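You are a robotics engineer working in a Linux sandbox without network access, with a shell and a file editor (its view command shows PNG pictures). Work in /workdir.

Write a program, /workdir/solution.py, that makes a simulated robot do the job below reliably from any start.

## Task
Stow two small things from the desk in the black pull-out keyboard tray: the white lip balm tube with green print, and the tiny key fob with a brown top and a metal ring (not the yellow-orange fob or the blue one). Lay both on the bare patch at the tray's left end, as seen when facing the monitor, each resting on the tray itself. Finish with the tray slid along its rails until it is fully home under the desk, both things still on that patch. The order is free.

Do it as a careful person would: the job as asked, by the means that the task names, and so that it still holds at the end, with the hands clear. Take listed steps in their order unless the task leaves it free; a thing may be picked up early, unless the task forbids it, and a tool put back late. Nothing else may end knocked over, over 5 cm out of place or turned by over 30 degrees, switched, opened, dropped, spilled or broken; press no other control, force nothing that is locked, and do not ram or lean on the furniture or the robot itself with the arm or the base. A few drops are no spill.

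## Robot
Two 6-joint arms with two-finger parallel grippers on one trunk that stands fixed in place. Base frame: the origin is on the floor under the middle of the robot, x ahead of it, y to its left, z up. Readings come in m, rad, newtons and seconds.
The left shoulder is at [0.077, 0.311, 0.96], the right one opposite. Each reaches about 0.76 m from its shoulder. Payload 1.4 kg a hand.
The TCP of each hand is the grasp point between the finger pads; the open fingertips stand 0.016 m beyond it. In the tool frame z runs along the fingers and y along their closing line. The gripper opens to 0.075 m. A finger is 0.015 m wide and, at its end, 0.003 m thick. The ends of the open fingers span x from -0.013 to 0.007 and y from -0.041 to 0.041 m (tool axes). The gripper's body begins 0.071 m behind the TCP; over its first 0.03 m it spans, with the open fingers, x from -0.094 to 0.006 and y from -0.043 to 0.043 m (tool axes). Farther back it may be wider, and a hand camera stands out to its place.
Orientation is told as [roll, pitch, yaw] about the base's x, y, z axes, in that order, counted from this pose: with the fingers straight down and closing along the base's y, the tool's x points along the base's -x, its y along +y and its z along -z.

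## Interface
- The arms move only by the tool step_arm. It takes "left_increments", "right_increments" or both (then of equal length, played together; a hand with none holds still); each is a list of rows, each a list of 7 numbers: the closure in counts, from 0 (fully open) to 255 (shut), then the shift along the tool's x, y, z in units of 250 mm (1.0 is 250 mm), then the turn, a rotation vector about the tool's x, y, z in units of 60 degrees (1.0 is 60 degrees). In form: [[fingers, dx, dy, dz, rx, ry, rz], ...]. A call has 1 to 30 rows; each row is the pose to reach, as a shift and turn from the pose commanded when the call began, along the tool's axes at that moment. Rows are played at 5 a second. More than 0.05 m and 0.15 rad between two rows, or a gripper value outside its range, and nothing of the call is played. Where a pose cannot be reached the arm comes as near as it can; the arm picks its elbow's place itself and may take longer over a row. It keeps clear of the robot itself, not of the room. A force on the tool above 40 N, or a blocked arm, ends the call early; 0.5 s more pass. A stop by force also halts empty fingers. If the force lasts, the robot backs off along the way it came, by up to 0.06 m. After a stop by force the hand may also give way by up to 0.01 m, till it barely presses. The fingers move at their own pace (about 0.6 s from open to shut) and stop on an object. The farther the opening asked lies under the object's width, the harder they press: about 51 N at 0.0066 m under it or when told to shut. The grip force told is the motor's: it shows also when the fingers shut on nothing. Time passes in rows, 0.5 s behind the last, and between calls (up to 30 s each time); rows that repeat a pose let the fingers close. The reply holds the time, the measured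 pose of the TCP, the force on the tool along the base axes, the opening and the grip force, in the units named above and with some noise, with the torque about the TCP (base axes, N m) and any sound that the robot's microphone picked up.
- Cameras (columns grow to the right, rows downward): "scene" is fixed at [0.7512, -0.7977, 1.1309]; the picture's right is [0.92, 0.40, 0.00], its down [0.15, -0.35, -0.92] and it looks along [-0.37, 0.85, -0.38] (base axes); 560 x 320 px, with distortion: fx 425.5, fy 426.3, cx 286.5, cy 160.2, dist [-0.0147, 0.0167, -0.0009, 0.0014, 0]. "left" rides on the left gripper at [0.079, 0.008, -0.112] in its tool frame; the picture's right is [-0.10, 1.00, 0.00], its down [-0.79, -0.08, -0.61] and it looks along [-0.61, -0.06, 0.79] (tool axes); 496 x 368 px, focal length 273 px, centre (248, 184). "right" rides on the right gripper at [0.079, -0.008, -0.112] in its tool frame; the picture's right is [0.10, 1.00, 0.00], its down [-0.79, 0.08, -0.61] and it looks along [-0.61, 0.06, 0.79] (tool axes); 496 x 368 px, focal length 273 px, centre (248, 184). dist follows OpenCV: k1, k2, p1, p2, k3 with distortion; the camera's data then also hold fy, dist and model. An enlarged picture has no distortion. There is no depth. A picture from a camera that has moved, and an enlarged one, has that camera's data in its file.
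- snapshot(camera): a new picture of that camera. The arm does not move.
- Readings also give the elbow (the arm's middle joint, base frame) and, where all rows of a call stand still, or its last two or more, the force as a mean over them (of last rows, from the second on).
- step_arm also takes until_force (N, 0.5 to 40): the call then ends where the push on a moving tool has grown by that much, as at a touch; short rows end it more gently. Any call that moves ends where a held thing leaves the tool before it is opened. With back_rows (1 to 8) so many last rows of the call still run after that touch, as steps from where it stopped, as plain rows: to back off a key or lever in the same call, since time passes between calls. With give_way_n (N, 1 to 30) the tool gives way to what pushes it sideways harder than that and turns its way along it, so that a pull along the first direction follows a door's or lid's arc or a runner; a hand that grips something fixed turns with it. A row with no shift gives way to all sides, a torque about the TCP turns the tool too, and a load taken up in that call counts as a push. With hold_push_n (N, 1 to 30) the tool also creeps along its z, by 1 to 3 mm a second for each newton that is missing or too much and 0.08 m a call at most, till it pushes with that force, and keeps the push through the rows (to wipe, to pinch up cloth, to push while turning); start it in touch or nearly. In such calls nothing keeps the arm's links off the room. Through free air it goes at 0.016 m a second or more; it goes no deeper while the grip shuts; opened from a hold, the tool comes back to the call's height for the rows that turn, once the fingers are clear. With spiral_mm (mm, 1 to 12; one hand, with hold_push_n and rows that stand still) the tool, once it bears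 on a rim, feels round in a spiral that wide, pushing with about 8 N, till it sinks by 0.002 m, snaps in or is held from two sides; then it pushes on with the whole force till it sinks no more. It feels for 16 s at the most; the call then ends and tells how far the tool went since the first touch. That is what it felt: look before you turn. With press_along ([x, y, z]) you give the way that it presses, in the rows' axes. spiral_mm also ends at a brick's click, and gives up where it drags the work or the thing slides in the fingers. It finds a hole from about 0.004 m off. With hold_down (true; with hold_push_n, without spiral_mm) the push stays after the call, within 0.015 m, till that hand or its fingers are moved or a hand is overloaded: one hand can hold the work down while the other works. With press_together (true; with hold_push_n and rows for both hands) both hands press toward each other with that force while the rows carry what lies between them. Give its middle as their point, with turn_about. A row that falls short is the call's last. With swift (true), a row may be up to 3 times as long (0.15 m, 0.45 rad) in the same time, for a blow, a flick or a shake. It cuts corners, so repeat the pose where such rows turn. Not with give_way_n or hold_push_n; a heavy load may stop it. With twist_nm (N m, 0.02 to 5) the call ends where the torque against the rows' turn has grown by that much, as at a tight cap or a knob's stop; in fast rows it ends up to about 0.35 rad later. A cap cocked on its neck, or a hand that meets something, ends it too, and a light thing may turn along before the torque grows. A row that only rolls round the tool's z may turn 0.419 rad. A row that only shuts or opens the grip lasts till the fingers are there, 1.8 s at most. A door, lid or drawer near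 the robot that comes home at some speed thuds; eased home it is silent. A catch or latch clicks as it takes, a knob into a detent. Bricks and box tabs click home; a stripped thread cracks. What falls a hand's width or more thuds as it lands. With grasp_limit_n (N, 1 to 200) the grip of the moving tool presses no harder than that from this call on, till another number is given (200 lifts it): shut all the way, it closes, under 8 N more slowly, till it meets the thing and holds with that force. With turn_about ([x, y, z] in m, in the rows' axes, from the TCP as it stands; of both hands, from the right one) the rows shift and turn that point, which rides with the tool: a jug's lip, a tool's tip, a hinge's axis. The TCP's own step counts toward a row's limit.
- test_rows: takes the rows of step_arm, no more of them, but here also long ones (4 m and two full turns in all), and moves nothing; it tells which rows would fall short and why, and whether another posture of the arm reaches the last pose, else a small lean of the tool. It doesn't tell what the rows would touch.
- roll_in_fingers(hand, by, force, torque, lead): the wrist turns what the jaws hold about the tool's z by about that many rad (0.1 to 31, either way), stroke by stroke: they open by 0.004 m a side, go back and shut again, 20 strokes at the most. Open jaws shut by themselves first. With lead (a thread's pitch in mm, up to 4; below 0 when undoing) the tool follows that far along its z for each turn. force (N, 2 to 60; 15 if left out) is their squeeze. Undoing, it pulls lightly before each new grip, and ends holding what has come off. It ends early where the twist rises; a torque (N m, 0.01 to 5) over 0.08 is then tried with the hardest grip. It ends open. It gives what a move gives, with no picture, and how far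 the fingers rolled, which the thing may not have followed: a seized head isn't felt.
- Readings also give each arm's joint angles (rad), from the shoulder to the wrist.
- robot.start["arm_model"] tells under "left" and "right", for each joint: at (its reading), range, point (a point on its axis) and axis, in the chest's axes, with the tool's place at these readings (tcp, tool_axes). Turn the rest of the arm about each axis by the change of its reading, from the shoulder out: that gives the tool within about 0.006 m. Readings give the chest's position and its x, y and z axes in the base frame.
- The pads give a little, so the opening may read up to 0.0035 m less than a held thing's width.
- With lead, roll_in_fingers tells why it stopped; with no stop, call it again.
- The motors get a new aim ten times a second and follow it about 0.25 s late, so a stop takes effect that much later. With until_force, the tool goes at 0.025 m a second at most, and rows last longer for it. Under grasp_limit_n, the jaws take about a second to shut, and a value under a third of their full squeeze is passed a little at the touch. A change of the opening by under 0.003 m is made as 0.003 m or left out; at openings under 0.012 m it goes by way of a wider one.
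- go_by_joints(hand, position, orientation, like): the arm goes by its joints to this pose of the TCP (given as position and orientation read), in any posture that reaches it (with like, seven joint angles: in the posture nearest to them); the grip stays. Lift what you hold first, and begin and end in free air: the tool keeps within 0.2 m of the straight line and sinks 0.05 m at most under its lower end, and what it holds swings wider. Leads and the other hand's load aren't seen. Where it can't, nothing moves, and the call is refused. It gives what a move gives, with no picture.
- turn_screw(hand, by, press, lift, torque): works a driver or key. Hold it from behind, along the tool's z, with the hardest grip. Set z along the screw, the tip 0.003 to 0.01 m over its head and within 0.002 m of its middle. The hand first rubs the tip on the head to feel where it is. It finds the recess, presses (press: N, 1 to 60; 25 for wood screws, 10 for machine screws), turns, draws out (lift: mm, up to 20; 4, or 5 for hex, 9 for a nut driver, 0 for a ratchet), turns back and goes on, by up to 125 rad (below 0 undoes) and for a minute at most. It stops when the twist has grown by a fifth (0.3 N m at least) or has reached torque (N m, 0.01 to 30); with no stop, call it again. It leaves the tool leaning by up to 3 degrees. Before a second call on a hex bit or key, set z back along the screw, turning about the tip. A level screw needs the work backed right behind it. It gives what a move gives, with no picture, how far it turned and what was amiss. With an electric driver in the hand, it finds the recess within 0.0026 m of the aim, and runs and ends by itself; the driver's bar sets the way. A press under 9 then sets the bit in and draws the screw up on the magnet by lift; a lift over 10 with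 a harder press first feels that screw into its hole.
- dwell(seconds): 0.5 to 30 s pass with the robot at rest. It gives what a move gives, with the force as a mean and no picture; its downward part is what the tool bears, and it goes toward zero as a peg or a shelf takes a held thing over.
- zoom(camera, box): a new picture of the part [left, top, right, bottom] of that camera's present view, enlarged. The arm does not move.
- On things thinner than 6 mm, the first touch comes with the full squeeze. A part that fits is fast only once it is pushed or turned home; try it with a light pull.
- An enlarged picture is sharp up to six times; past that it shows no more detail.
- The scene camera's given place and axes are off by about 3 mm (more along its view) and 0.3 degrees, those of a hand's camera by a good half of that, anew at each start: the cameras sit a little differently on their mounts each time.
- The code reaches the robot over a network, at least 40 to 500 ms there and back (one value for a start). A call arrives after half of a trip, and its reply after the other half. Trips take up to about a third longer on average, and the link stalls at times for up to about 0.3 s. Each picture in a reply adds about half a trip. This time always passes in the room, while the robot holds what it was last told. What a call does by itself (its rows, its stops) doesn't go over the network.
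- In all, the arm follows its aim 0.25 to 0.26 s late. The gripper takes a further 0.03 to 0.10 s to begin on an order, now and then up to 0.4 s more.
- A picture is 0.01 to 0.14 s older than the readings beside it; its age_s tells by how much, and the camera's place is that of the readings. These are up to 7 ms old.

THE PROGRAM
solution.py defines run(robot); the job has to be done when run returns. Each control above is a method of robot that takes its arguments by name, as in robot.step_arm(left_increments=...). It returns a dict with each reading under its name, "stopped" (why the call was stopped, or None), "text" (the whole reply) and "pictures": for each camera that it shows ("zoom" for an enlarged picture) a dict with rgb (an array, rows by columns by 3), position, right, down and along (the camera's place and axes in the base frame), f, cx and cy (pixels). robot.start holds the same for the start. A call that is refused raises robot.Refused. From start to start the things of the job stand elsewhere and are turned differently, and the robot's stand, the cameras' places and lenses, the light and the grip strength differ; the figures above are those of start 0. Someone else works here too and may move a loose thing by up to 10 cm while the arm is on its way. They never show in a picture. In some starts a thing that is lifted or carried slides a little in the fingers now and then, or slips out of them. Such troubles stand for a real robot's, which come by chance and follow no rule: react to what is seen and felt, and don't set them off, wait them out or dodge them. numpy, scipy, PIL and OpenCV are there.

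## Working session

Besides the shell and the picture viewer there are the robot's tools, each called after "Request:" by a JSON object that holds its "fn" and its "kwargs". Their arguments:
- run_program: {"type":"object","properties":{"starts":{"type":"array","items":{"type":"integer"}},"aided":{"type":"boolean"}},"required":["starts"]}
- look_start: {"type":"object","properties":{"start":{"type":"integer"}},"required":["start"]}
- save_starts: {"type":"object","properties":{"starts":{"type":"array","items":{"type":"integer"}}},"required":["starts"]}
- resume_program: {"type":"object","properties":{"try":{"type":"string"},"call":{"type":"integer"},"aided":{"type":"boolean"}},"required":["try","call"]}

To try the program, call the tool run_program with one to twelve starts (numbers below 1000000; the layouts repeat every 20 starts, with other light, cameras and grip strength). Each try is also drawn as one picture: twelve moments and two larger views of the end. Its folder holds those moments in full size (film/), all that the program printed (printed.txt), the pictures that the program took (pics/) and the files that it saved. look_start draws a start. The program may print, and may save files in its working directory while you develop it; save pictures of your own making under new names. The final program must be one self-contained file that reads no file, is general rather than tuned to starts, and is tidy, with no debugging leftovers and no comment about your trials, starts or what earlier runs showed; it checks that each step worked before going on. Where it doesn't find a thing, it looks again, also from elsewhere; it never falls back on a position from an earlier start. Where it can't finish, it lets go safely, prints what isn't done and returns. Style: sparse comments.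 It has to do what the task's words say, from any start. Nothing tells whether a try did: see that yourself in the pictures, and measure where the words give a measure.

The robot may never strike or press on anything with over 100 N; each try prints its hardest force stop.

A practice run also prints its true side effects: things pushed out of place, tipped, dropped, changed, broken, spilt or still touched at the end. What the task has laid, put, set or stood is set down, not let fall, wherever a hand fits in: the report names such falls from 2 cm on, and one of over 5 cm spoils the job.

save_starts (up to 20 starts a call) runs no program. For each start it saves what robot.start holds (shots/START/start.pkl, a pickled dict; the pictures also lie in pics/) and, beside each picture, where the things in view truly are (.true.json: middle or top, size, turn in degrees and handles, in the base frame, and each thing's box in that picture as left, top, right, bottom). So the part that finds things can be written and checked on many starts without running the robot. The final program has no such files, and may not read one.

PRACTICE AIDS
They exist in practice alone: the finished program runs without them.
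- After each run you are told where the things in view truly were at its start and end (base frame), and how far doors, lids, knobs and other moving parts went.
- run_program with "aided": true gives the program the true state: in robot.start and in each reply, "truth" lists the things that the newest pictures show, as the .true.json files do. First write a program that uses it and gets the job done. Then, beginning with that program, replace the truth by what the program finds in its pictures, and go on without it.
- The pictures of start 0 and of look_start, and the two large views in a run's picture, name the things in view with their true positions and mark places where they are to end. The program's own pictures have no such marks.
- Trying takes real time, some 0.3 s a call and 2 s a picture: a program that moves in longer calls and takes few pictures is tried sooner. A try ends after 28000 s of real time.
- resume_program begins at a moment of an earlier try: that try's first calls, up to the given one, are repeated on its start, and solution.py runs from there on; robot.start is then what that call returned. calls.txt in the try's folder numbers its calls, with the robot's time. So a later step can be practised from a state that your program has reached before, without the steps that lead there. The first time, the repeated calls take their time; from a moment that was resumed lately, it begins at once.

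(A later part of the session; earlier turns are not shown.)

```bash
cd /workdir; cat > /tmp/tab.py <<'E'
import json,pickle,numpy as np,sys
for s in range(20):
    d=pickle.load(open(f'shots/{s}/start.pkl','rb'))
    th={}
    for c in ['scene','left','right']:
        for t in json.load(open(f'shots/{s}/pics/000_{c}.true.json'))['things']:
            k=t['name']+('_top' if 'top' in t else '')
            th.setdefault(k,dict(t,seen=''))
            if 'box' in t: th[k]['seen']+=c[0]
    print('==',s,'L',d['left_position'],d['left_orientation'],'R',d['right_position'],d['right_orientation'],'chest',d['chest position'],'cam',d['pictures']['scene']['position'])
    for k in ['lip balm','lip balm cap','brown key fob',"brown key fob's button",'keyboard tray','keyboard tray_top','microphone stand','left clamp knob']:
        if k in th:
            t=th[k]; print('   ',k,{a:b for a,b in t.items() if a not in('name','box','moves','shut_open','pivot')})
    print('    other',[k for k in th if not any(x in k for x in ['lip balm','brown','keyboard tray','microphone',' key','left clamp'])])
E
python3 /tmp/tab.py
```

```text
== 0 L [0.2628, 0.4538, 0.9649] [-0.007, 0.019, 0.002] R [0.366, -0.1482, 0.911] [0.01, -0.004, 0.002] chest [-0.0, -0.0, 0.9601] cam [ 0.7512 -0.7977  1.1309]
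    lip balm {'centre': [0.467, 0.099, 0.715], 'size': [0.016, 0.016, 0.06], 'yaw': -45.0, 'tilt': 90, 'foot_top_z': [0.705, 0.725], 'seen': 'slr'}
    lip balm cap {'centre': [0.448, 0.079, 0.715], 'size': [0.017, 0.016, 0.021], 'yaw': -45.0, 'tilt': 90, 'foot_top_z': [0.705, 0.725], 'seen': 'slr'}
    brown key fob {'centre': [0.345, 0.227, 0.712], 'size': [0.038, 0.035, 0.012], 'yaw': 57.0, 'tilt': 3, 'foot_top_z': [0.705, 0.719], 'seen': 'sl'}
    brown key fob's button {'centre': [0.342, 0.243, 0.72], 'handles': [[0.342, 0.243, 0.723]], 'axis': [0.05, -0.03, -1.0], 'now': -0.0, 'seen': 'l'}
    keyboard tray {'centre': [0.714, -0.284, 0.558], 'handles': [[0.409, -0.199, 0.558]], 'axis': [-0.71, -0.71, 0.0], 'now': 0.24, 'seen': 'slr'}
    keyboard tray_top {'top': [0.487, -0.119, 0.568], 'size': [0.104, 0.18], 'yaw': -45.0, 'seen': ''}
    microphone stand {'centre': [0.536, 0.456, 0.834], 'size': [0.114, 0.184, 0.254], 'yaw': -45.0, 'tilt': 0, 'foot_top_z': [0.707, 0.961], 'seen': 'sl'}
    left clamp knob {'centre': [0.513, 0.021, 0.637], 'handles': [[0.513, 0.021, 0.629]], 'axis': [0.0, 0.0, 1.0], 'now': 0.0, 'seen': 's'}
    other []
== 1 L [0.357, 0.1666, 0.9552] [-0.009, 0.0, -0.002] R [0.3239, -0.0778, 0.9447] [0.01, -0.002, 0.003] chest [-0.0001, -0.0, 0.9601] cam [ 0.12   -0.7338  1.0564]
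    lip balm {'centre': [0.467, 0.169, 0.715], 'size': [0.016, 0.016, 0.06], 'yaw': -45.0, 'tilt': 90, 'foot_top_z': [0.705, 0.725], 'seen': 'slr'}
    lip balm cap {'centre': [0.448, 0.15, 0.715], 'size': [0.017, 0.016, 0.021], 'yaw': -45.0, 'tilt': 90, 'foot_top_z': [0.705, 0.725], 'seen': 'slr'}
    brown key fob {'centre': [0.418, 0.339, 0.712], 'size': [0.038, 0.035, 0.012], 'yaw': -71.0, 'tilt': 3, 'foot_top_z': [0.705, 0.719], 'seen': 'slr'}
    brown key fob's button {'centre': [0.432, 0.331, 0.72], 'handles': [[0.432, 0.331, 0.723]], 'axis': [-0.06, -0.02, -1.0], 'now': -0.0, 'seen': 'l'}
    keyboard tray {'centre': [0.714, -0.213, 0.558], 'handles': [[0.409, -0.128, 0.558]], 'axis': [-0.71, -0.71, 0.0], 'now': 0.24, 'seen': 'slr'}
    keyboard tray_top {'top': [0.487, -0.048, 0.568], 'size': [0.104, 0.18], 'yaw': -45.0, 'seen': ''}
    left clamp knob {'centre': [0.513, 0.091, 0.637], 'handles': [[0.513, 0.091, 0.629]], 'axis': [0.0, 0.0, 1.0], 'now': 0.0, 'seen': 's'}
    other ["white remote's on button", 'white remote control']
== 2 L [0.295, 0.1577, 1.0081] [0.001, -0.005, 0.0] R [0.3074, -0.1284, 0.9929] [0.01, -0.002, 0.002] chest [-0.0, 0.0001, 0.9601] cam [ 0.6503 -0.7899  0.9899]
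    lip balm {'centre': [0.361, 0.134, 0.715], 'size': [0.016, 0.016, 0.06], 'yaw': -45.0, 'tilt': 90, 'foot_top_z': [0.705, 0.725], 'seen': 'slr'}
    lip balm cap {'centre': [0.342, 0.115, 0.715], 'size': [0.017, 0.016, 0.021], 'yaw': -45.0, 'tilt': 90, 'foot_top_z': [0.705, 0.725], 'seen': 'slr'}
    brown key fob {'centre': [0.424, 0.23, 0.712], 'size': [0.038, 0.035, 0.012], 'yaw': 76.0, 'tilt': 3, 'foot_top_z': [0.705, 0.719], 'seen': 'slr'}
    brown key fob's button {'centre': [0.417, 0.244, 0.72], 'handles': [[0.417, 0.244, 0.723]], 'axis': [0.06, -0.01, -1.0], 'now': -0.0, 'seen': 'lr'}
    keyboard tray {'centre': [0.608, -0.249, 0.558], 'handles': [[0.303, -0.164, 0.558]], 'axis': [-0.71, -0.71, 0.0], 'now': 0.24, 'seen': 'slr'}
    keyboard tray_top {'top': [0.381, -0.083, 0.568], 'size': [0.104, 0.18], 'yaw': -45.0, 'seen': ''}
    left clamp knob {'centre': [0.407, 0.056, 0.637], 'handles': [[0.407, 0.056, 0.629]], 'axis': [0.0, 0.0, 1.0], 'now': 0.0, 'seen': 's'}
    other ["white remote's on button", 'white remote control']
== 3 L [0.2398, 0.4872, 0.9834] [0.013, 0.004, 0.002] R [0.3209, -0.0932, 0.9427] [-0.002, -0.004, 0.003] chest [-0.0, 0.0001, 0.96] cam [ 0.8593 -0.7192  0.9984]
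    lip balm {'centre': [0.467, 0.17, 0.715], 'size': [0.016, 0.016, 0.06], 'yaw': -45.0, 'tilt': 90, 'foot_top_z': [0.705, 0.725], 'seen': 'slr'}
    lip balm cap {'centre': [0.448, 0.15, 0.715], 'size': [0.017, 0.016, 0.021], 'yaw': -45.0, 'tilt': 90, 'foot_top_z': [0.705, 0.725], 'seen': 'slr'}
    brown key fob {'centre': [0.42, 0.337, 0.712], 'size': [0.038, 0.035, 0.012], 'yaw': -5.0, 'tilt': 3, 'foot_top_z': [0.705, 0.719], 'seen': 's'}
    keyboard tray {'centre': [0.714, -0.213, 0.558], 'handles': [[0.409, -0.128, 0.558]], 'axis': [-0.71, -0.71, 0.0], 'now': 0.24, 'seen': 'slr'}
    keyboard tray_top {'top': [0.487, -0.048, 0.568], 'size': [0.104, 0.18], 'yaw': -45.0, 'seen': ''}
    microphone stand {'centre': [0.536, 0.527, 0.834], 'size': [0.114, 0.184, 0.254], 'yaw': -45.0, 'tilt': 0, 'foot_top_z': [0.707, 0.961], 'seen': 'sl'}
    left clamp knob {'centre': [0.513, 0.091, 0.637], 'handles': [[0.513, 0.091, 0.629]], 'axis': [0.0, 0.0, 1.0], 'now': 0.0, 'seen': 's'}
    other []
== 4 L [0.3192, 0.0982, 0.9373] [0.004, -0.005, -0.004] R [0.3575, -0.1654, 0.9522] [0.007, 0.002, 0.002] chest [-0.0002, 0.0, 0.96] cam [ 0.0907 -0.7594  1.1285]
    lip balm {'centre': [0.396, 0.099, 0.715], 'size': [0.016, 0.016, 0.06], 'yaw': -45.0, 'tilt': 90, 'foot_top_z': [0.705, 0.725], 'seen': 'slr'}
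    lip balm cap {'centre': [0.378, 0.079, 0.715], 'size': [0.017, 0.016, 0.021], 'yaw': -45.0, 'tilt': 90, 'foot_top_z': [0.705, 0.725], 'seen': 'slr'}
    brown key fob {'centre': [0.411, 0.245, 0.712], 'size': [0.038, 0.035, 0.012], 'yaw': -58.0, 'tilt': 3, 'foot_top_z': [0.705, 0.719], 'seen': 'sl'}
    brown key fob's button {'centre': [0.426, 0.24, 0.72], 'handles': [[0.426, 0.24, 0.723]], 'axis': [-0.05, -0.03, -1.0], 'now': -0.0, 'seen': 'l'}
    keyboard tray {'centre': [0.643, -0.284, 0.558], 'handles': [[0.338, -0.199, 0.558]], 'axis': [-0.71, -0.71, 0.0], 'now': 0.24, 'seen': 'slr'}
    keyboard tray_top {'top': [0.416, -0.119, 0.568], 'size': [0.104, 0.18], 'yaw': -45.0, 'seen': ''}
    left clamp knob {'centre': [0.442, 0.021, 0.637], 'handles': [[0.442, 0.021, 0.629]], 'axis': [0.0, 0.0, 1.0], 'now': 0.0, 'seen': 's'}
    other ["white remote's on button", "white remote's cooler button", "white remote's warmer button", "white remote's mode button", 'white remote control']
== 5 L [0.384, 0.1003, 0.8868] [-0.003, -0.019, -0.005] R [0.3667, -0.1415, 0.9293] [0.003, 0.005, 0.004] chest [-0.0, 0.0001, 0.96] cam [ 0.227  -0.8717  0.9896]
    lip balm {'centre': [0.467, 0.099, 0.715], 'size': [0.016, 0.016, 0.06], 'yaw': -45.0, 'tilt': 90, 'foot_top_z': [0.705, 0.725], 'seen': 'slr'}
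    lip balm cap {'centre': [0.448, 0.079, 0.715], 'size': [0.017, 0.016, 0.021], 'yaw': -45.0, 'tilt': 90, 'foot_top_z': [0.705, 0.725], 'seen': 'slr'}
    brown key fob {'centre': [0.429, 0.144, 0.712], 'size': [0.038, 0.035, 0.012], 'yaw': -171.0, 'tilt': 3, 'foot_top_z': [0.705, 0.719], 'seen': 'slr'}
    brown key fob's button {'centre': [0.419, 0.132, 0.72], 'handles': [[0.419, 0.131, 0.723]], 'axis': [-0.01, 0.06, -1.0], 'now': -0.0, 'seen': 'lr'}
    keyboard tray {'centre': [0.714, -0.284, 0.558], 'handles': [[0.409, -0.199, 0.558]], 'axis': [-0.71, -0.71, 0.0], 'now': 0.24, 'seen': 'slr'}
    keyboard tray_top {'top': [0.487, -0.119, 0.568], 'size': [0.104, 0.18], 'yaw': -45.0, 'seen': ''}
    left clamp knob {'centre': [0.513, 0.021, 0.637], 'handles': [[0.513, 0.021, 0.629]], 'axis': [0.0, 0.0, 1.0], 'now': 0.0, 'seen': 's'}
    other ["white remote's on button", "white remote's cooler button", "white remote's warmer button", "white remote's mode button", 'white remote control']
== 6 L [0.3152, 0.1121, 0.98] [0.003, -0.007, 0.0] R [0.2984, -0.1456, 1.006] [0.007, 0.005, 0.005] chest [0.0001, 0.0001, 0.96] cam [ 0.1196 -0.767   1.1327]
    lip balm {'centre': [0.432, 0.134, 0.715], 'size': [0.016, 0.016, 0.06], 'yaw': -45.0, 'tilt': 90, 'foot_top_z': [0.705, 0.725], 'seen': 'slr'}
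    lip balm cap {'centre': [0.413, 0.115, 0.715], 'size': [0.017, 0.016, 0.021], 'yaw': -45.0, 'tilt': 90, 'foot_top_z': [0.705, 0.725], 'seen': 'slr'}
    brown key fob {'centre': [0.392, 0.162, 0.712], 'size': [0.038, 0.035, 0.012], 'yaw': 147.0, 'tilt': 3, 'foot_top_z': [0.705, 0.719], 'seen': 'slr'}
    brown key fob's button {'centre': [0.376, 0.16, 0.72], 'handles': [[0.376, 0.16, 0.723]], 'axis': [0.03, 0.05, -1.0], 'now': -0.0, 'seen': 'lr'}
    keyboard tray {'centre': [0.678, -0.249, 0.558], 'handles': [[0.374, -0.164, 0.558]], 'axis': [-0.71, -0.71, 0.0], 'now': 0.24, 'seen': 'slr'}
    keyboard tray_top {'top': [0.451, -0.083, 0.568], 'size': [0.104, 0.18], 'yaw': -45.0, 'seen': ''}
    left clamp knob {'centre': [0.477, 0.056, 0.637], 'handles': [[0.477, 0.056, 0.629]], 'axis': [0.0, 0.0, 1.0], 'now': 0.0, 'seen': 's'}
    other ['white remote control']
== 7 L [0.3273, 0.2225, 0.9605] [0.005, -0.004, 0.002] R [0.314, -0.1091, 0.9538] [0.002, 0.004, 0.003] chest [-0.0003, -0.0, 0.9601] cam [ 0.838  -0.7112  1.0278]
    lip balm {'centre': [0.467, 0.17, 0.715], 'size': [0.016, 0.016, 0.06], 'yaw': -45.0, 'tilt': 90, 'foot_top_z': [0.705, 0.725], 'seen': 'slr'}
    lip balm cap {'centre': [0.448, 0.15, 0.715], 'size': [0.017, 0.016, 0.021], 'yaw': -45.0, 'tilt': 90, 'foot_top_z': [0.705, 0.725], 'seen': 'slr'}
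    brown key fob {'centre': [0.499, 0.315, 0.712], 'size': [0.038, 0.035, 0.012], 'yaw': -57.0, 'tilt': 3, 'foot_top_z': [0.705, 0.719], 'seen': 'slr'}
    brown key fob's button {'centre': [0.515, 0.311, 0.72], 'handles': [[0.515, 0.311, 0.723]], 'axis': [-0.05, -0.03, -1.0], 'now': -0.0, 'seen': 'lr'}
    keyboard tray {'centre': [0.714, -0.213, 0.558], 'handles': [[0.409, -0.128, 0.558]], 'axis': [-0.71, -0.71, 0.0], 'now': 0.24, 'seen': 'slr'}
    keyboard tray_top {'top': [0.487, -0.048, 0.568], 'size': [0.104, 0.18], 'yaw': -45.0, 'seen': ''}
    microphone stand {'centre': [0.536, 0.527, 0.834], 'size': [0.114, 0.184, 0.254], 'yaw': -45.0, 'tilt': 0, 'foot_top_z': [0.707, 0.961], 'seen': 'sl'}
    left clamp knob {'centre': [0.513, 0.091, 0.637], 'handles': [[0.513, 0.091, 0.629]], 'axis': [0.0, 0.0, 1.0], 'now': 0.0, 'seen': 's'}
    other ['white remote control']
== 8 L [0.265, 0.0638, 0.9662] [-0.016, -0.003, -0.004] R [0.3608, -0.159, 0.948] [0.009, -0.002, 0.002] chest [0.0001, -0.0, 0.9602] cam [ 0.6967 -0.7994  1.1081]
    lip balm {'centre': [0.396, 0.099, 0.715], 'size': [0.016, 0.016, 0.06], 'yaw': -45.0, 'tilt': 90, 'foot_top_z': [0.705, 0.725], 'seen': 'slr'}
    lip balm cap {'centre': [0.378, 0.079, 0.715], 'size': [0.017, 0.016, 0.021], 'yaw': -45.0, 'tilt': 90, 'foot_top_z': [0.705, 0.725], 'seen': 'slr'}
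    brown key fob {'centre': [0.331, 0.13, 0.712], 'size': [0.038, 0.035, 0.012], 'yaw': 155.0, 'tilt': 3, 'foot_top_z': [0.705, 0.719], 'seen': 'slr'}
    brown key fob's button {'centre': [0.316, 0.126, 0.72], 'handles': [[0.316, 0.126, 0.723]], 'axis': [0.02, 0.05, -1.0], 'now': -0.0, 'seen': 'l'}
    keyboard tray {'centre': [0.643, -0.284, 0.558], 'handles': [[0.338, -0.199, 0.558]], 'axis': [-0.71, -0.71, 0.0], 'now': 0.24, 'seen': 'slr'}
    keyboard tray_top {'top': [0.416, -0.119, 0.568], 'size': [0.104, 0.18], 'yaw': -45.0, 'seen': ''}
    left clamp knob {'centre': [0.442, 0.021, 0.637], 'handles': [[0.442, 0.021, 0.629]], 'axis': [0.0, 0.0, 1.0], 'now': 0.0, 'seen': 's'}
    other []
== 9 L [0.3079, 0.245, 0.9805] [-0.007, 0.004, 0.001] R [0.268, -0.0435, 0.9307] [-0.011, 0.003, 0.004] chest [0.0, 0.0001, 0.96] cam [ 0.2543 -0.7574  1.0893]
    lip balm {'centre': [0.432, 0.205, 0.715], 'size': [0.016, 0.016, 0.06], 'yaw': -45.0, 'tilt': 90, 'foot_top_z': [0.705, 0.725], 'seen': 'slr'}
    lip balm cap {'centre': [0.413, 0.186, 0.715], 'size': [0.017, 0.016, 0.021], 'yaw': -45.0, 'tilt': 90, 'foot_top_z': [0.705, 0.725], 'seen': 'slr'}
    brown key fob {'centre': [0.391, 0.272, 0.712], 'size': [0.038, 0.035, 0.012], 'yaw': -61.0, 'tilt': 3, 'foot_top_z': [0.705, 0.719], 'seen': 'slr'}
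    brown key fob's button {'centre': [0.406, 0.267, 0.72], 'handles': [[0.406, 0.267, 0.723]], 'axis': [-0.05, -0.03, -1.0], 'now': -0.0, 'seen': 'lr'}
    keyboard tray {'centre': [0.678, -0.178, 0.558], 'handles': [[0.374, -0.093, 0.558]], 'axis': [-0.71, -0.71, 0.0], 'now': 0.24, 'seen': 'slr'}
    keyboard tray_top {'top': [0.451, -0.012, 0.568], 'size': [0.104, 0.18], 'yaw': -45.0, 'seen': ''}
    left clamp knob {'centre': [0.477, 0.127, 0.637], 'handles': [[0.477, 0.127, 0.629]], 'axis': [0.0, 0.0, 1.0], 'now': 0.0, 'seen': 'sr'}
    other ['white remote control']
== 10 L [0.3455, 0.1908, 0.9109] [0.007, -0.002, -0.001] R [0.319, -0.102, 0.9248] [0.01, -0.005, -0.004] chest [-0.0, -0.0001, 0.96] cam [ 0.2085 -0.7764  0.9879]
    lip balm {'centre': [0.396, 0.169, 0.715], 'size': [0.016, 0.016, 0.06], 'yaw': -45.0, 'tilt': 90, 'foot_top_z': [0.705, 0.725], 'seen': 'slr'}
    lip balm cap {'centre': [0.378, 0.15, 0.715], 'size': [0.017, 0.016, 0.021], 'yaw': -45.0, 'tilt': 90, 'foot_top_z': [0.705, 0.725], 'seen': 'slr'}
    brown key fob {'centre': [0.436, 0.284, 0.712], 'size': [0.038, 0.035, 0.012], 'yaw': 82.0, 'tilt': 3, 'foot_top_z': [0.705, 0.719], 'seen': 'slr'}
    brown key fob's button {'centre': [0.428, 0.297, 0.72], 'handles': [[0.428, 0.297, 0.723]], 'axis': [0.06, -0.01, -1.0], 'now': -0.0, 'seen': 'l'}
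    keyboard tray {'centre': [0.643, -0.213, 0.558], 'handles': [[0.338, -0.128, 0.558]], 'axis': [-0.71, -0.71, 0.0], 'now': 0.24, 'seen': 'slr'}
    keyboard tray_top {'top': [0.416, -0.048, 0.568], 'size': [0.104, 0.18], 'yaw': -45.0, 'seen': ''}
    left clamp knob {'centre': [0.442, 0.091, 0.637], 'handles': [[0.442, 0.091, 0.629]], 'axis': [0.0, 0.0, 1.0], 'now': 0.0, 'seen': 's'}
    other ["white remote's on button", "white remote's cooler button", "white remote's warmer button", "white remote's mode button", 'white remote control']
== 11 L [0.3182, 0.2364, 0.9218] [0.005, -0.007, 0.002] R [0.2694, -0.0478, 0.9841] [0.0, -0.007, 0.005] chest [-0.0, -0.0001, 0.96] cam [ 0.6417 -0.752   0.9548]
    lip balm {'centre': [0.432, 0.205, 0.715], 'size': [0.016, 0.016, 0.06], 'yaw': -45.0, 'tilt': 90, 'foot_top_z': [0.705, 0.725], 'seen': 'slr'}
    lip balm cap {'centre': [0.413, 0.186, 0.715], 'size': [0.017, 0.016, 0.021], 'yaw': -45.0, 'tilt': 90, 'foot_top_z': [0.705, 0.725], 'seen': 'slr'}
    brown key fob {'centre': [0.414, 0.402, 0.712], 'size': [0.038, 0.035, 0.012], 'yaw': -111.0, 'tilt': 3, 'foot_top_z': [0.705, 0.719], 'seen': 'slr'}
    brown key fob's button {'centre': [0.419, 0.387, 0.72], 'handles': [[0.419, 0.387, 0.723]], 'axis': [-0.06, 0.02, -1.0], 'now': -0.0, 'seen': 'l'}
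    keyboard tray {'centre': [0.678, -0.178, 0.558], 'handles': [[0.374, -0.093, 0.558]], 'axis': [-0.71, -0.71, 0.0], 'now': 0.24, 'seen': 'slr'}
    keyboard tray_top {'top': [0.451, -0.012, 0.568], 'size': [0.104, 0.18], 'yaw': -45.0, 'seen': ''}
    microphone stand {'centre': [0.501, 0.562, 0.834], 'size': [0.114, 0.184, 0.254], 'yaw': -45.0, 'tilt': 0, 'foot_top_z': [0.707, 0.961], 'seen': 'sl'}
    left clamp knob {'centre': [0.477, 0.127, 0.637], 'handles': [[0.477, 0.127, 0.629]], 'axis': [0.0, 0.0, 1.0], 'now': 0.0, 'seen': 's'}
    other ["white remote's on button", "white remote's cooler button", "white remote's warmer button", 'white remote control', 'left speaker grille']
== 12 L [0.2956, 0.157, 1.0126] [0.005, -0.005, -0.002] R [0.313, -0.1172, 0.9606] [0.011, -0.005, 0.0] chest [-0.0001, -0.0001, 0.9599] cam [ 0.4868 -1.1228  1.2118]
    lip balm {'centre': [0.361, 0.134, 0.715], 'size': [0.016, 0.016, 0.06], 'yaw': -45.0, 'tilt': 90, 'foot_top_z': [0.705, 0.725], 'seen': 'slr'}
    lip balm cap {'centre': [0.342, 0.115, 0.715], 'size': [0.017, 0.016, 0.021], 'yaw': -45.0, 'tilt': 90, 'foot_top_z': [0.705, 0.725], 'seen': 'slr'}
    brown key fob {'centre': [0.367, 0.346, 0.712], 'size': [0.038, 0.035, 0.012], 'yaw': -133.0, 'tilt': 3, 'foot_top_z': [0.705, 0.719], 'seen': 'l'}
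    brown key fob's button {'centre': [0.367, 0.33, 0.72], 'handles': [[0.367, 0.33, 0.723]], 'axis': [-0.04, 0.04, -1.0], 'now': -0.0, 'seen': 'l'}
    keyboard tray {'centre': [0.608, -0.249, 0.558], 'handles': [[0.303, -0.164, 0.558]], 'axis': [-0.71, -0.71, 0.0], 'now': 0.24, 'seen': 'slr'}
    keyboard tray_top {'top': [0.381, -0.083, 0.568], 'size': [0.104, 0.18], 'yaw': -45.0, 'seen': ''}
    left clamp knob {'centre': [0.407, 0.056, 0.637], 'handles': [[0.407, 0.056, 0.629]], 'axis': [0.0, 0.0, 1.0], 'now': 0.0, 'seen': 's'}
    other ["white remote's on button", "white remote's cooler button", "white remote's warmer button"]
== 13 L [0.2568, 0.4679, 0.9717] [0.007, -0.021, 0.002] R [0.3152, -0.1072, 0.9497] [0.007, 0.0, 0.004] chest [-0.0002, 0.0, 0.96] cam [ 0.3293 -0.8225  1.0666]
    lip balm {'centre': [0.432, 0.134, 0.715], 'size': [0.016, 0.016, 0.06], 'yaw': -45.0, 'tilt': 90, 'foot_top_z': [0.705, 0.725], 'seen': 'slr'}
    lip balm cap {'centre': [0.413, 0.115, 0.715], 'size': [0.017, 0.016, 0.021], 'yaw': -45.0, 'tilt': 90, 'foot_top_z': [0.705, 0.725], 'seen': 'slr'}
    brown key fob {'centre': [0.513, 0.259, 0.712], 'size': [0.038, 0.035, 0.012], 'yaw': -134.0, 'tilt': 3, 'foot_top_z': [0.705, 0.719], 'seen': 'slr'}
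    keyboard tray {'centre': [0.678, -0.249, 0.558], 'handles': [[0.374, -0.164, 0.558]], 'axis': [-0.71, -0.71, 0.0], 'now': 0.24, 'seen': 'slr'}
    keyboard tray_top {'top': [0.451, -0.083, 0.568], 'size': [0.104, 0.18], 'yaw': -45.0, 'seen': ''}
    microphone stand {'centre': [0.501, 0.492, 0.834], 'size': [0.114, 0.184, 0.254], 'yaw': -45.0, 'tilt': 0, 'foot_top_z': [0.707, 0.961], 'seen': 'sl'}
    left clamp knob {'centre': [0.477, 0.056, 0.637], 'handles': [[0.477, 0.056, 0.629]], 'axis': [0.0, 0.0, 1.0], 'now': 0.0, 'seen': 's'}
    other []
== 14 L [0.3622, 0.1591, 0.9446] [0.005, -0.005, 0.0] R [0.3612, -0.1582, 0.9166] [0.009, 0.0, 0.002] chest [-0.0001, 0.0, 0.9599] cam [ 0.5597 -0.8634  1.0958]
    lip balm {'centre': [0.467, 0.099, 0.715], 'size': [0.016, 0.016, 0.06], 'yaw': -45.0, 'tilt': 90, 'foot_top_z': [0.705, 0.725], 'seen': 'slr'}
    lip balm cap {'centre': [0.448, 0.079, 0.715], 'size': [0.017, 0.016, 0.021], 'yaw': -45.0, 'tilt': 90, 'foot_top_z': [0.705, 0.725], 'seen': 'slr'}
    brown key fob {'centre': [0.416, 0.157, 0.712], 'size': [0.038, 0.035, 0.012], 'yaw': -26.0, 'tilt': 3, 'foot_top_z': [0.705, 0.719], 'seen': 'slr'}
    brown key fob's button {'centre': [0.431, 0.161, 0.72], 'handles': [[0.431, 0.161, 0.723]], 'axis': [-0.02, -0.05, -1.0], 'now': -0.0, 'seen': 'lr'}
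    keyboard tray {'centre': [0.714, -0.284, 0.558], 'handles': [[0.409, -0.199, 0.558]], 'axis': [-0.71, -0.71, 0.0], 'now': 0.24, 'seen': 'slr'}
    keyboard tray_top {'top': [0.487, -0.119, 0.568], 'size': [0.104, 0.18], 'yaw': -45.0, 'seen': ''}
    left clamp knob {'centre': [0.513, 0.021, 0.637], 'handles': [[0.513, 0.021, 0.629]], 'axis': [0.0, 0.0, 1.0], 'now': 0.0, 'seen': 's'}
    other ["white remote's on button", "white remote's cooler button"]
== 15 L [0.3371, 0.2074, 0.9367] [0.003, -0.007, 0.0] R [0.3739, -0.1243, 0.9156] [0.008, -0.002, 0.004] chest [-0.0001, 0.0, 0.96] cam [ 0.7389 -0.7883  0.9535]
    lip balm {'centre': [0.432, 0.134, 0.715], 'size': [0.016, 0.016, 0.06], 'yaw': -45.0, 'tilt': 90, 'foot_top_z': [0.705, 0.725], 'seen': 'slr'}
    lip balm cap {'centre': [0.413, 0.115, 0.715], 'size': [0.017, 0.016, 0.021], 'yaw': -45.0, 'tilt': 90, 'foot_top_z': [0.705, 0.725], 'seen': 'slr'}
    brown key fob {'centre': [0.462, 0.283, 0.712], 'size': [0.038, 0.035, 0.012], 'yaw': -168.0, 'tilt': 3, 'foot_top_z': [0.705, 0.719], 'seen': 'sl'}
    brown key fob's button {'centre': [0.453, 0.271, 0.72], 'handles': [[0.453, 0.271, 0.723]], 'axis': [-0.01, 0.06, -1.0], 'now': -0.0, 'seen': 'l'}
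    keyboard tray {'centre': [0.678, -0.249, 0.558], 'handles': [[0.374, -0.164, 0.558]], 'axis': [-0.71, -0.71, 0.0], 'now': 0.24, 'seen': 'slr'}
    keyboard tray_top {'top': [0.451, -0.083, 0.568], 'size': [0.104, 0.18], 'yaw': -45.0, 'seen': ''}
    other ["white remote's on button", "white remote's cooler button", "white remote's warmer button"]
== 16 L [0.334, 0.2148, 0.9941] [0.007, -0.012, 0.002] R [0.3233, -0.0779, 0.9313] [0.007, 0.0, 0.004] chest [0.0001, 0.0001, 0.96] cam [ 0.0642 -0.7252  0.9898]
    lip balm {'centre': [0.467, 0.169, 0.715], 'size': [0.016, 0.016, 0.06], 'yaw': -45.0, 'tilt': 90, 'foot_top_z': [0.705, 0.725], 'seen': 'slr'}
    lip balm cap {'centre': [0.448, 0.15, 0.715], 'size': [0.017, 0.016, 0.021], 'yaw': -45.0, 'tilt': 90, 'foot_top_z': [0.705, 0.725], 'seen': 'slr'}
    brown key fob {'centre': [0.411, 0.405, 0.712], 'size': [0.038, 0.035, 0.012], 'yaw': -153.0, 'tilt': 3, 'foot_top_z': [0.705, 0.719], 'seen': 'sl'}
    brown key fob's button {'centre': [0.405, 0.39, 0.72], 'handles': [[0.406, 0.39, 0.723]], 'axis': [-0.03, 0.05, -1.0], 'now': -0.0, 'seen': 'l'}
    keyboard tray {'centre': [0.714, -0.213, 0.558], 'handles': [[0.409, -0.128, 0.558]], 'axis': [-0.71, -0.71, 0.0], 'now': 0.24, 'seen': 'slr'}
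    keyboard tray_top {'top': [0.487, -0.048, 0.568], 'size': [0.104, 0.18], 'yaw': -45.0, 'seen': ''}
    left clamp knob {'centre': [0.513, 0.091, 0.637], 'handles': [[0.513, 0.091, 0.629]], 'axis': [0.0, 0.0, 1.0], 'now': 0.0, 'seen': 's'}
    other []
== 17 L [0.3303, 0.5175, 0.9536] [0.008, -0.002, 0.003] R [0.371, -0.1332, 0.9229] [0.012, -0.003, 0.003] chest [0.0003, -0.0001, 0.9602] cam [ 0.4145 -0.8636  1.0781]
    lip balm {'centre': [0.467, 0.099, 0.715], 'size': [0.016, 0.016, 0.06], 'yaw': -45.0, 'tilt': 90, 'foot_top_z': [0.705, 0.725], 'seen': 'sr'}
    lip balm cap {'centre': [0.448, 0.079, 0.715], 'size': [0.017, 0.016, 0.021], 'yaw': -45.0, 'tilt': 90, 'foot_top_z': [0.705, 0.725], 'seen': 'sr'}
    brown key fob {'centre': [0.465, 0.256, 0.712], 'size': [0.038, 0.035, 0.012], 'yaw': 95.0, 'tilt': 3, 'foot_top_z': [0.705, 0.719], 'seen': 'sl'}
    brown key fob's button {'centre': [0.453, 0.267, 0.72], 'handles': [[0.453, 0.267, 0.723]], 'axis': [0.06, 0.01, -1.0], 'now': -0.0, 'seen': 'l'}
    keyboard tray {'centre': [0.714, -0.284, 0.558], 'handles': [[0.409, -0.199, 0.558]], 'axis': [-0.71, -0.71, 0.0], 'now': 0.24, 'seen': 'sr'}
    keyboard tray_top {'top': [0.487, -0.119, 0.568], 'size': [0.104, 0.18], 'yaw': -45.0, 'seen': ''}
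    microphone stand {'centre': [0.536, 0.456, 0.834], 'size': [0.114, 0.184, 0.254], 'yaw': -45.0, 'tilt': 0, 'foot_top_z': [0.707, 0.961], 'seen': 'sl'}
    left clamp knob {'centre': [0.513, 0.021, 0.637], 'handles': [[0.513, 0.021, 0.629]], 'axis': [0.0, 0.0, 1.0], 'now': 0.0, 'seen': 's'}
    other []
== 18 L [0.3708, 0.1372, 0.9333] [0.003, -0.007, -0.002] R [0.3566, -0.171, 0.9163] [0.009, -0.005, -0.002] chest [0.0001, 0.0001, 0.96] cam [ 0.0514 -0.8098  0.9973]
    lip balm {'centre': [0.432, 0.134, 0.715], 'size': [0.016, 0.016, 0.06], 'yaw': -45.0, 'tilt': 90, 'foot_top_z': [0.705, 0.725], 'seen': 'slr'}
    lip balm cap {'centre': [0.413, 0.115, 0.715], 'size': [0.017, 0.016, 0.021], 'yaw': -45.0, 'tilt': 90, 'foot_top_z': [0.705, 0.725], 'seen': 'slr'}
    brown key fob {'centre': [0.339, 0.251, 0.712], 'size': [0.038, 0.035, 0.012], 'yaw': 44.0, 'tilt': 3, 'foot_top_z': [0.705, 0.719], 'seen': 'sl'}
    brown key fob's button {'centre': [0.34, 0.266, 0.72], 'handles': [[0.34, 0.267, 0.723]], 'axis': [0.04, -0.04, -1.0], 'now': -0.0, 'seen': 'l'}
    keyboard tray {'centre': [0.678, -0.249, 0.558], 'handles': [[0.374, -0.164, 0.558]], 'axis': [-0.71, -0.71, 0.0], 'now': 0.24, 'seen': 'slr'}
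    keyboard tray_top {'top': [0.451, -0.083, 0.568], 'size': [0.104, 0.18], 'yaw': -45.0, 'seen': ''}
    left clamp knob {'centre': [0.477, 0.056, 0.637], 'handles': [[0.477, 0.056, 0.629]], 'axis': [0.0, 0.0, 1.0], 'now': 0.0, 'seen': 's'}
    other ["white remote's on button", "white remote's cooler button", "white remote's warmer button", "white remote's mode button", 'white remote control']
== 19 L [0.266, 0.4532, 1.0144] [0.009, -0.018, -0.002] R [0.3027, -0.1408, 1.0131] [0.009, -0.003, 0.0] chest [0.0, -0.0, 0.96] cam [-0.002  -0.7886  1.0536]
    lip balm {'centre': [0.396, 0.099, 0.715], 'size': [0.016, 0.016, 0.06], 'yaw': -45.0, 'tilt': 90, 'foot_top_z': [0.705, 0.725], 'seen': 'slr'}
    lip balm cap {'centre': [0.378, 0.08, 0.715], 'size': [0.017, 0.016, 0.021], 'yaw': -45.0, 'tilt': 90, 'foot_top_z': [0.705, 0.725], 'seen': 'slr'}
    brown key fob {'centre': [0.277, 0.255, 0.712], 'size': [0.038, 0.035, 0.012], 'yaw': -51.0, 'tilt': 3, 'foot_top_z': [0.705, 0.719], 'seen': 'sl'}
    brown key fob's button {'centre': [0.292, 0.253, 0.72], 'handles': [[0.293, 0.253, 0.723]], 'axis': [-0.05, -0.04, -1.0], 'now': -0.0, 'seen': 'l'}
    keyboard tray {'centre': [0.643, -0.284, 0.558], 'handles': [[0.338, -0.199, 0.558]], 'axis': [-0.71, -0.71, 0.0], 'now': 0.24, 'seen': 'slr'}
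    keyboard tray_top {'top': [0.416, -0.118, 0.568], 'size': [0.104, 0.18], 'yaw': -45.0, 'seen': ''}
    microphone stand {'centre': [0.465, 0.456, 0.834], 'size': [0.114, 0.184, 0.254], 'yaw': -45.0, 'tilt': 0, 'foot_top_z': [0.707, 0.961], 'seen': 'sl'}
    left clamp knob {'centre': [0.442, 0.021, 0.637], 'handles': [[0.442, 0.021, 0.629]], 'axis': [0.0, 0.0, 1.0], 'now': 0.0, 'seen': 's'}
    other ['pop filter', 'left speaker grille']
```

```bash
cd /workdir; mkdir -p v; python3 -c "
import pickle,numpy as np,cv2
for c in ['scene','left','right']:
  ims=[]
  for s in range(20):
    d=pickle.load(open(f'shots/{s}/start.pkl','rb'))
    im=d['pictures'][c]['rgb'][:,:,::-1].copy()
    cv2.putText(im,str(s),(5,20),0,0.7,(0,255,255),2)
    ims.append(im)
  print(set(i.shape for i in ims))
  for h in range(2):
    sub=ims[h*10:h*10+10]+[ims[0]*0]*2
    cv2.imwrite(f'v/{c}{h}.png',np.vstack([np.hstack(sub[r*3:r*3+3]) for r in range(4)]))
"
```

```text
{(320, 560, 3)}
{(368, 496, 3)}
{(368, 496, 3)}
```

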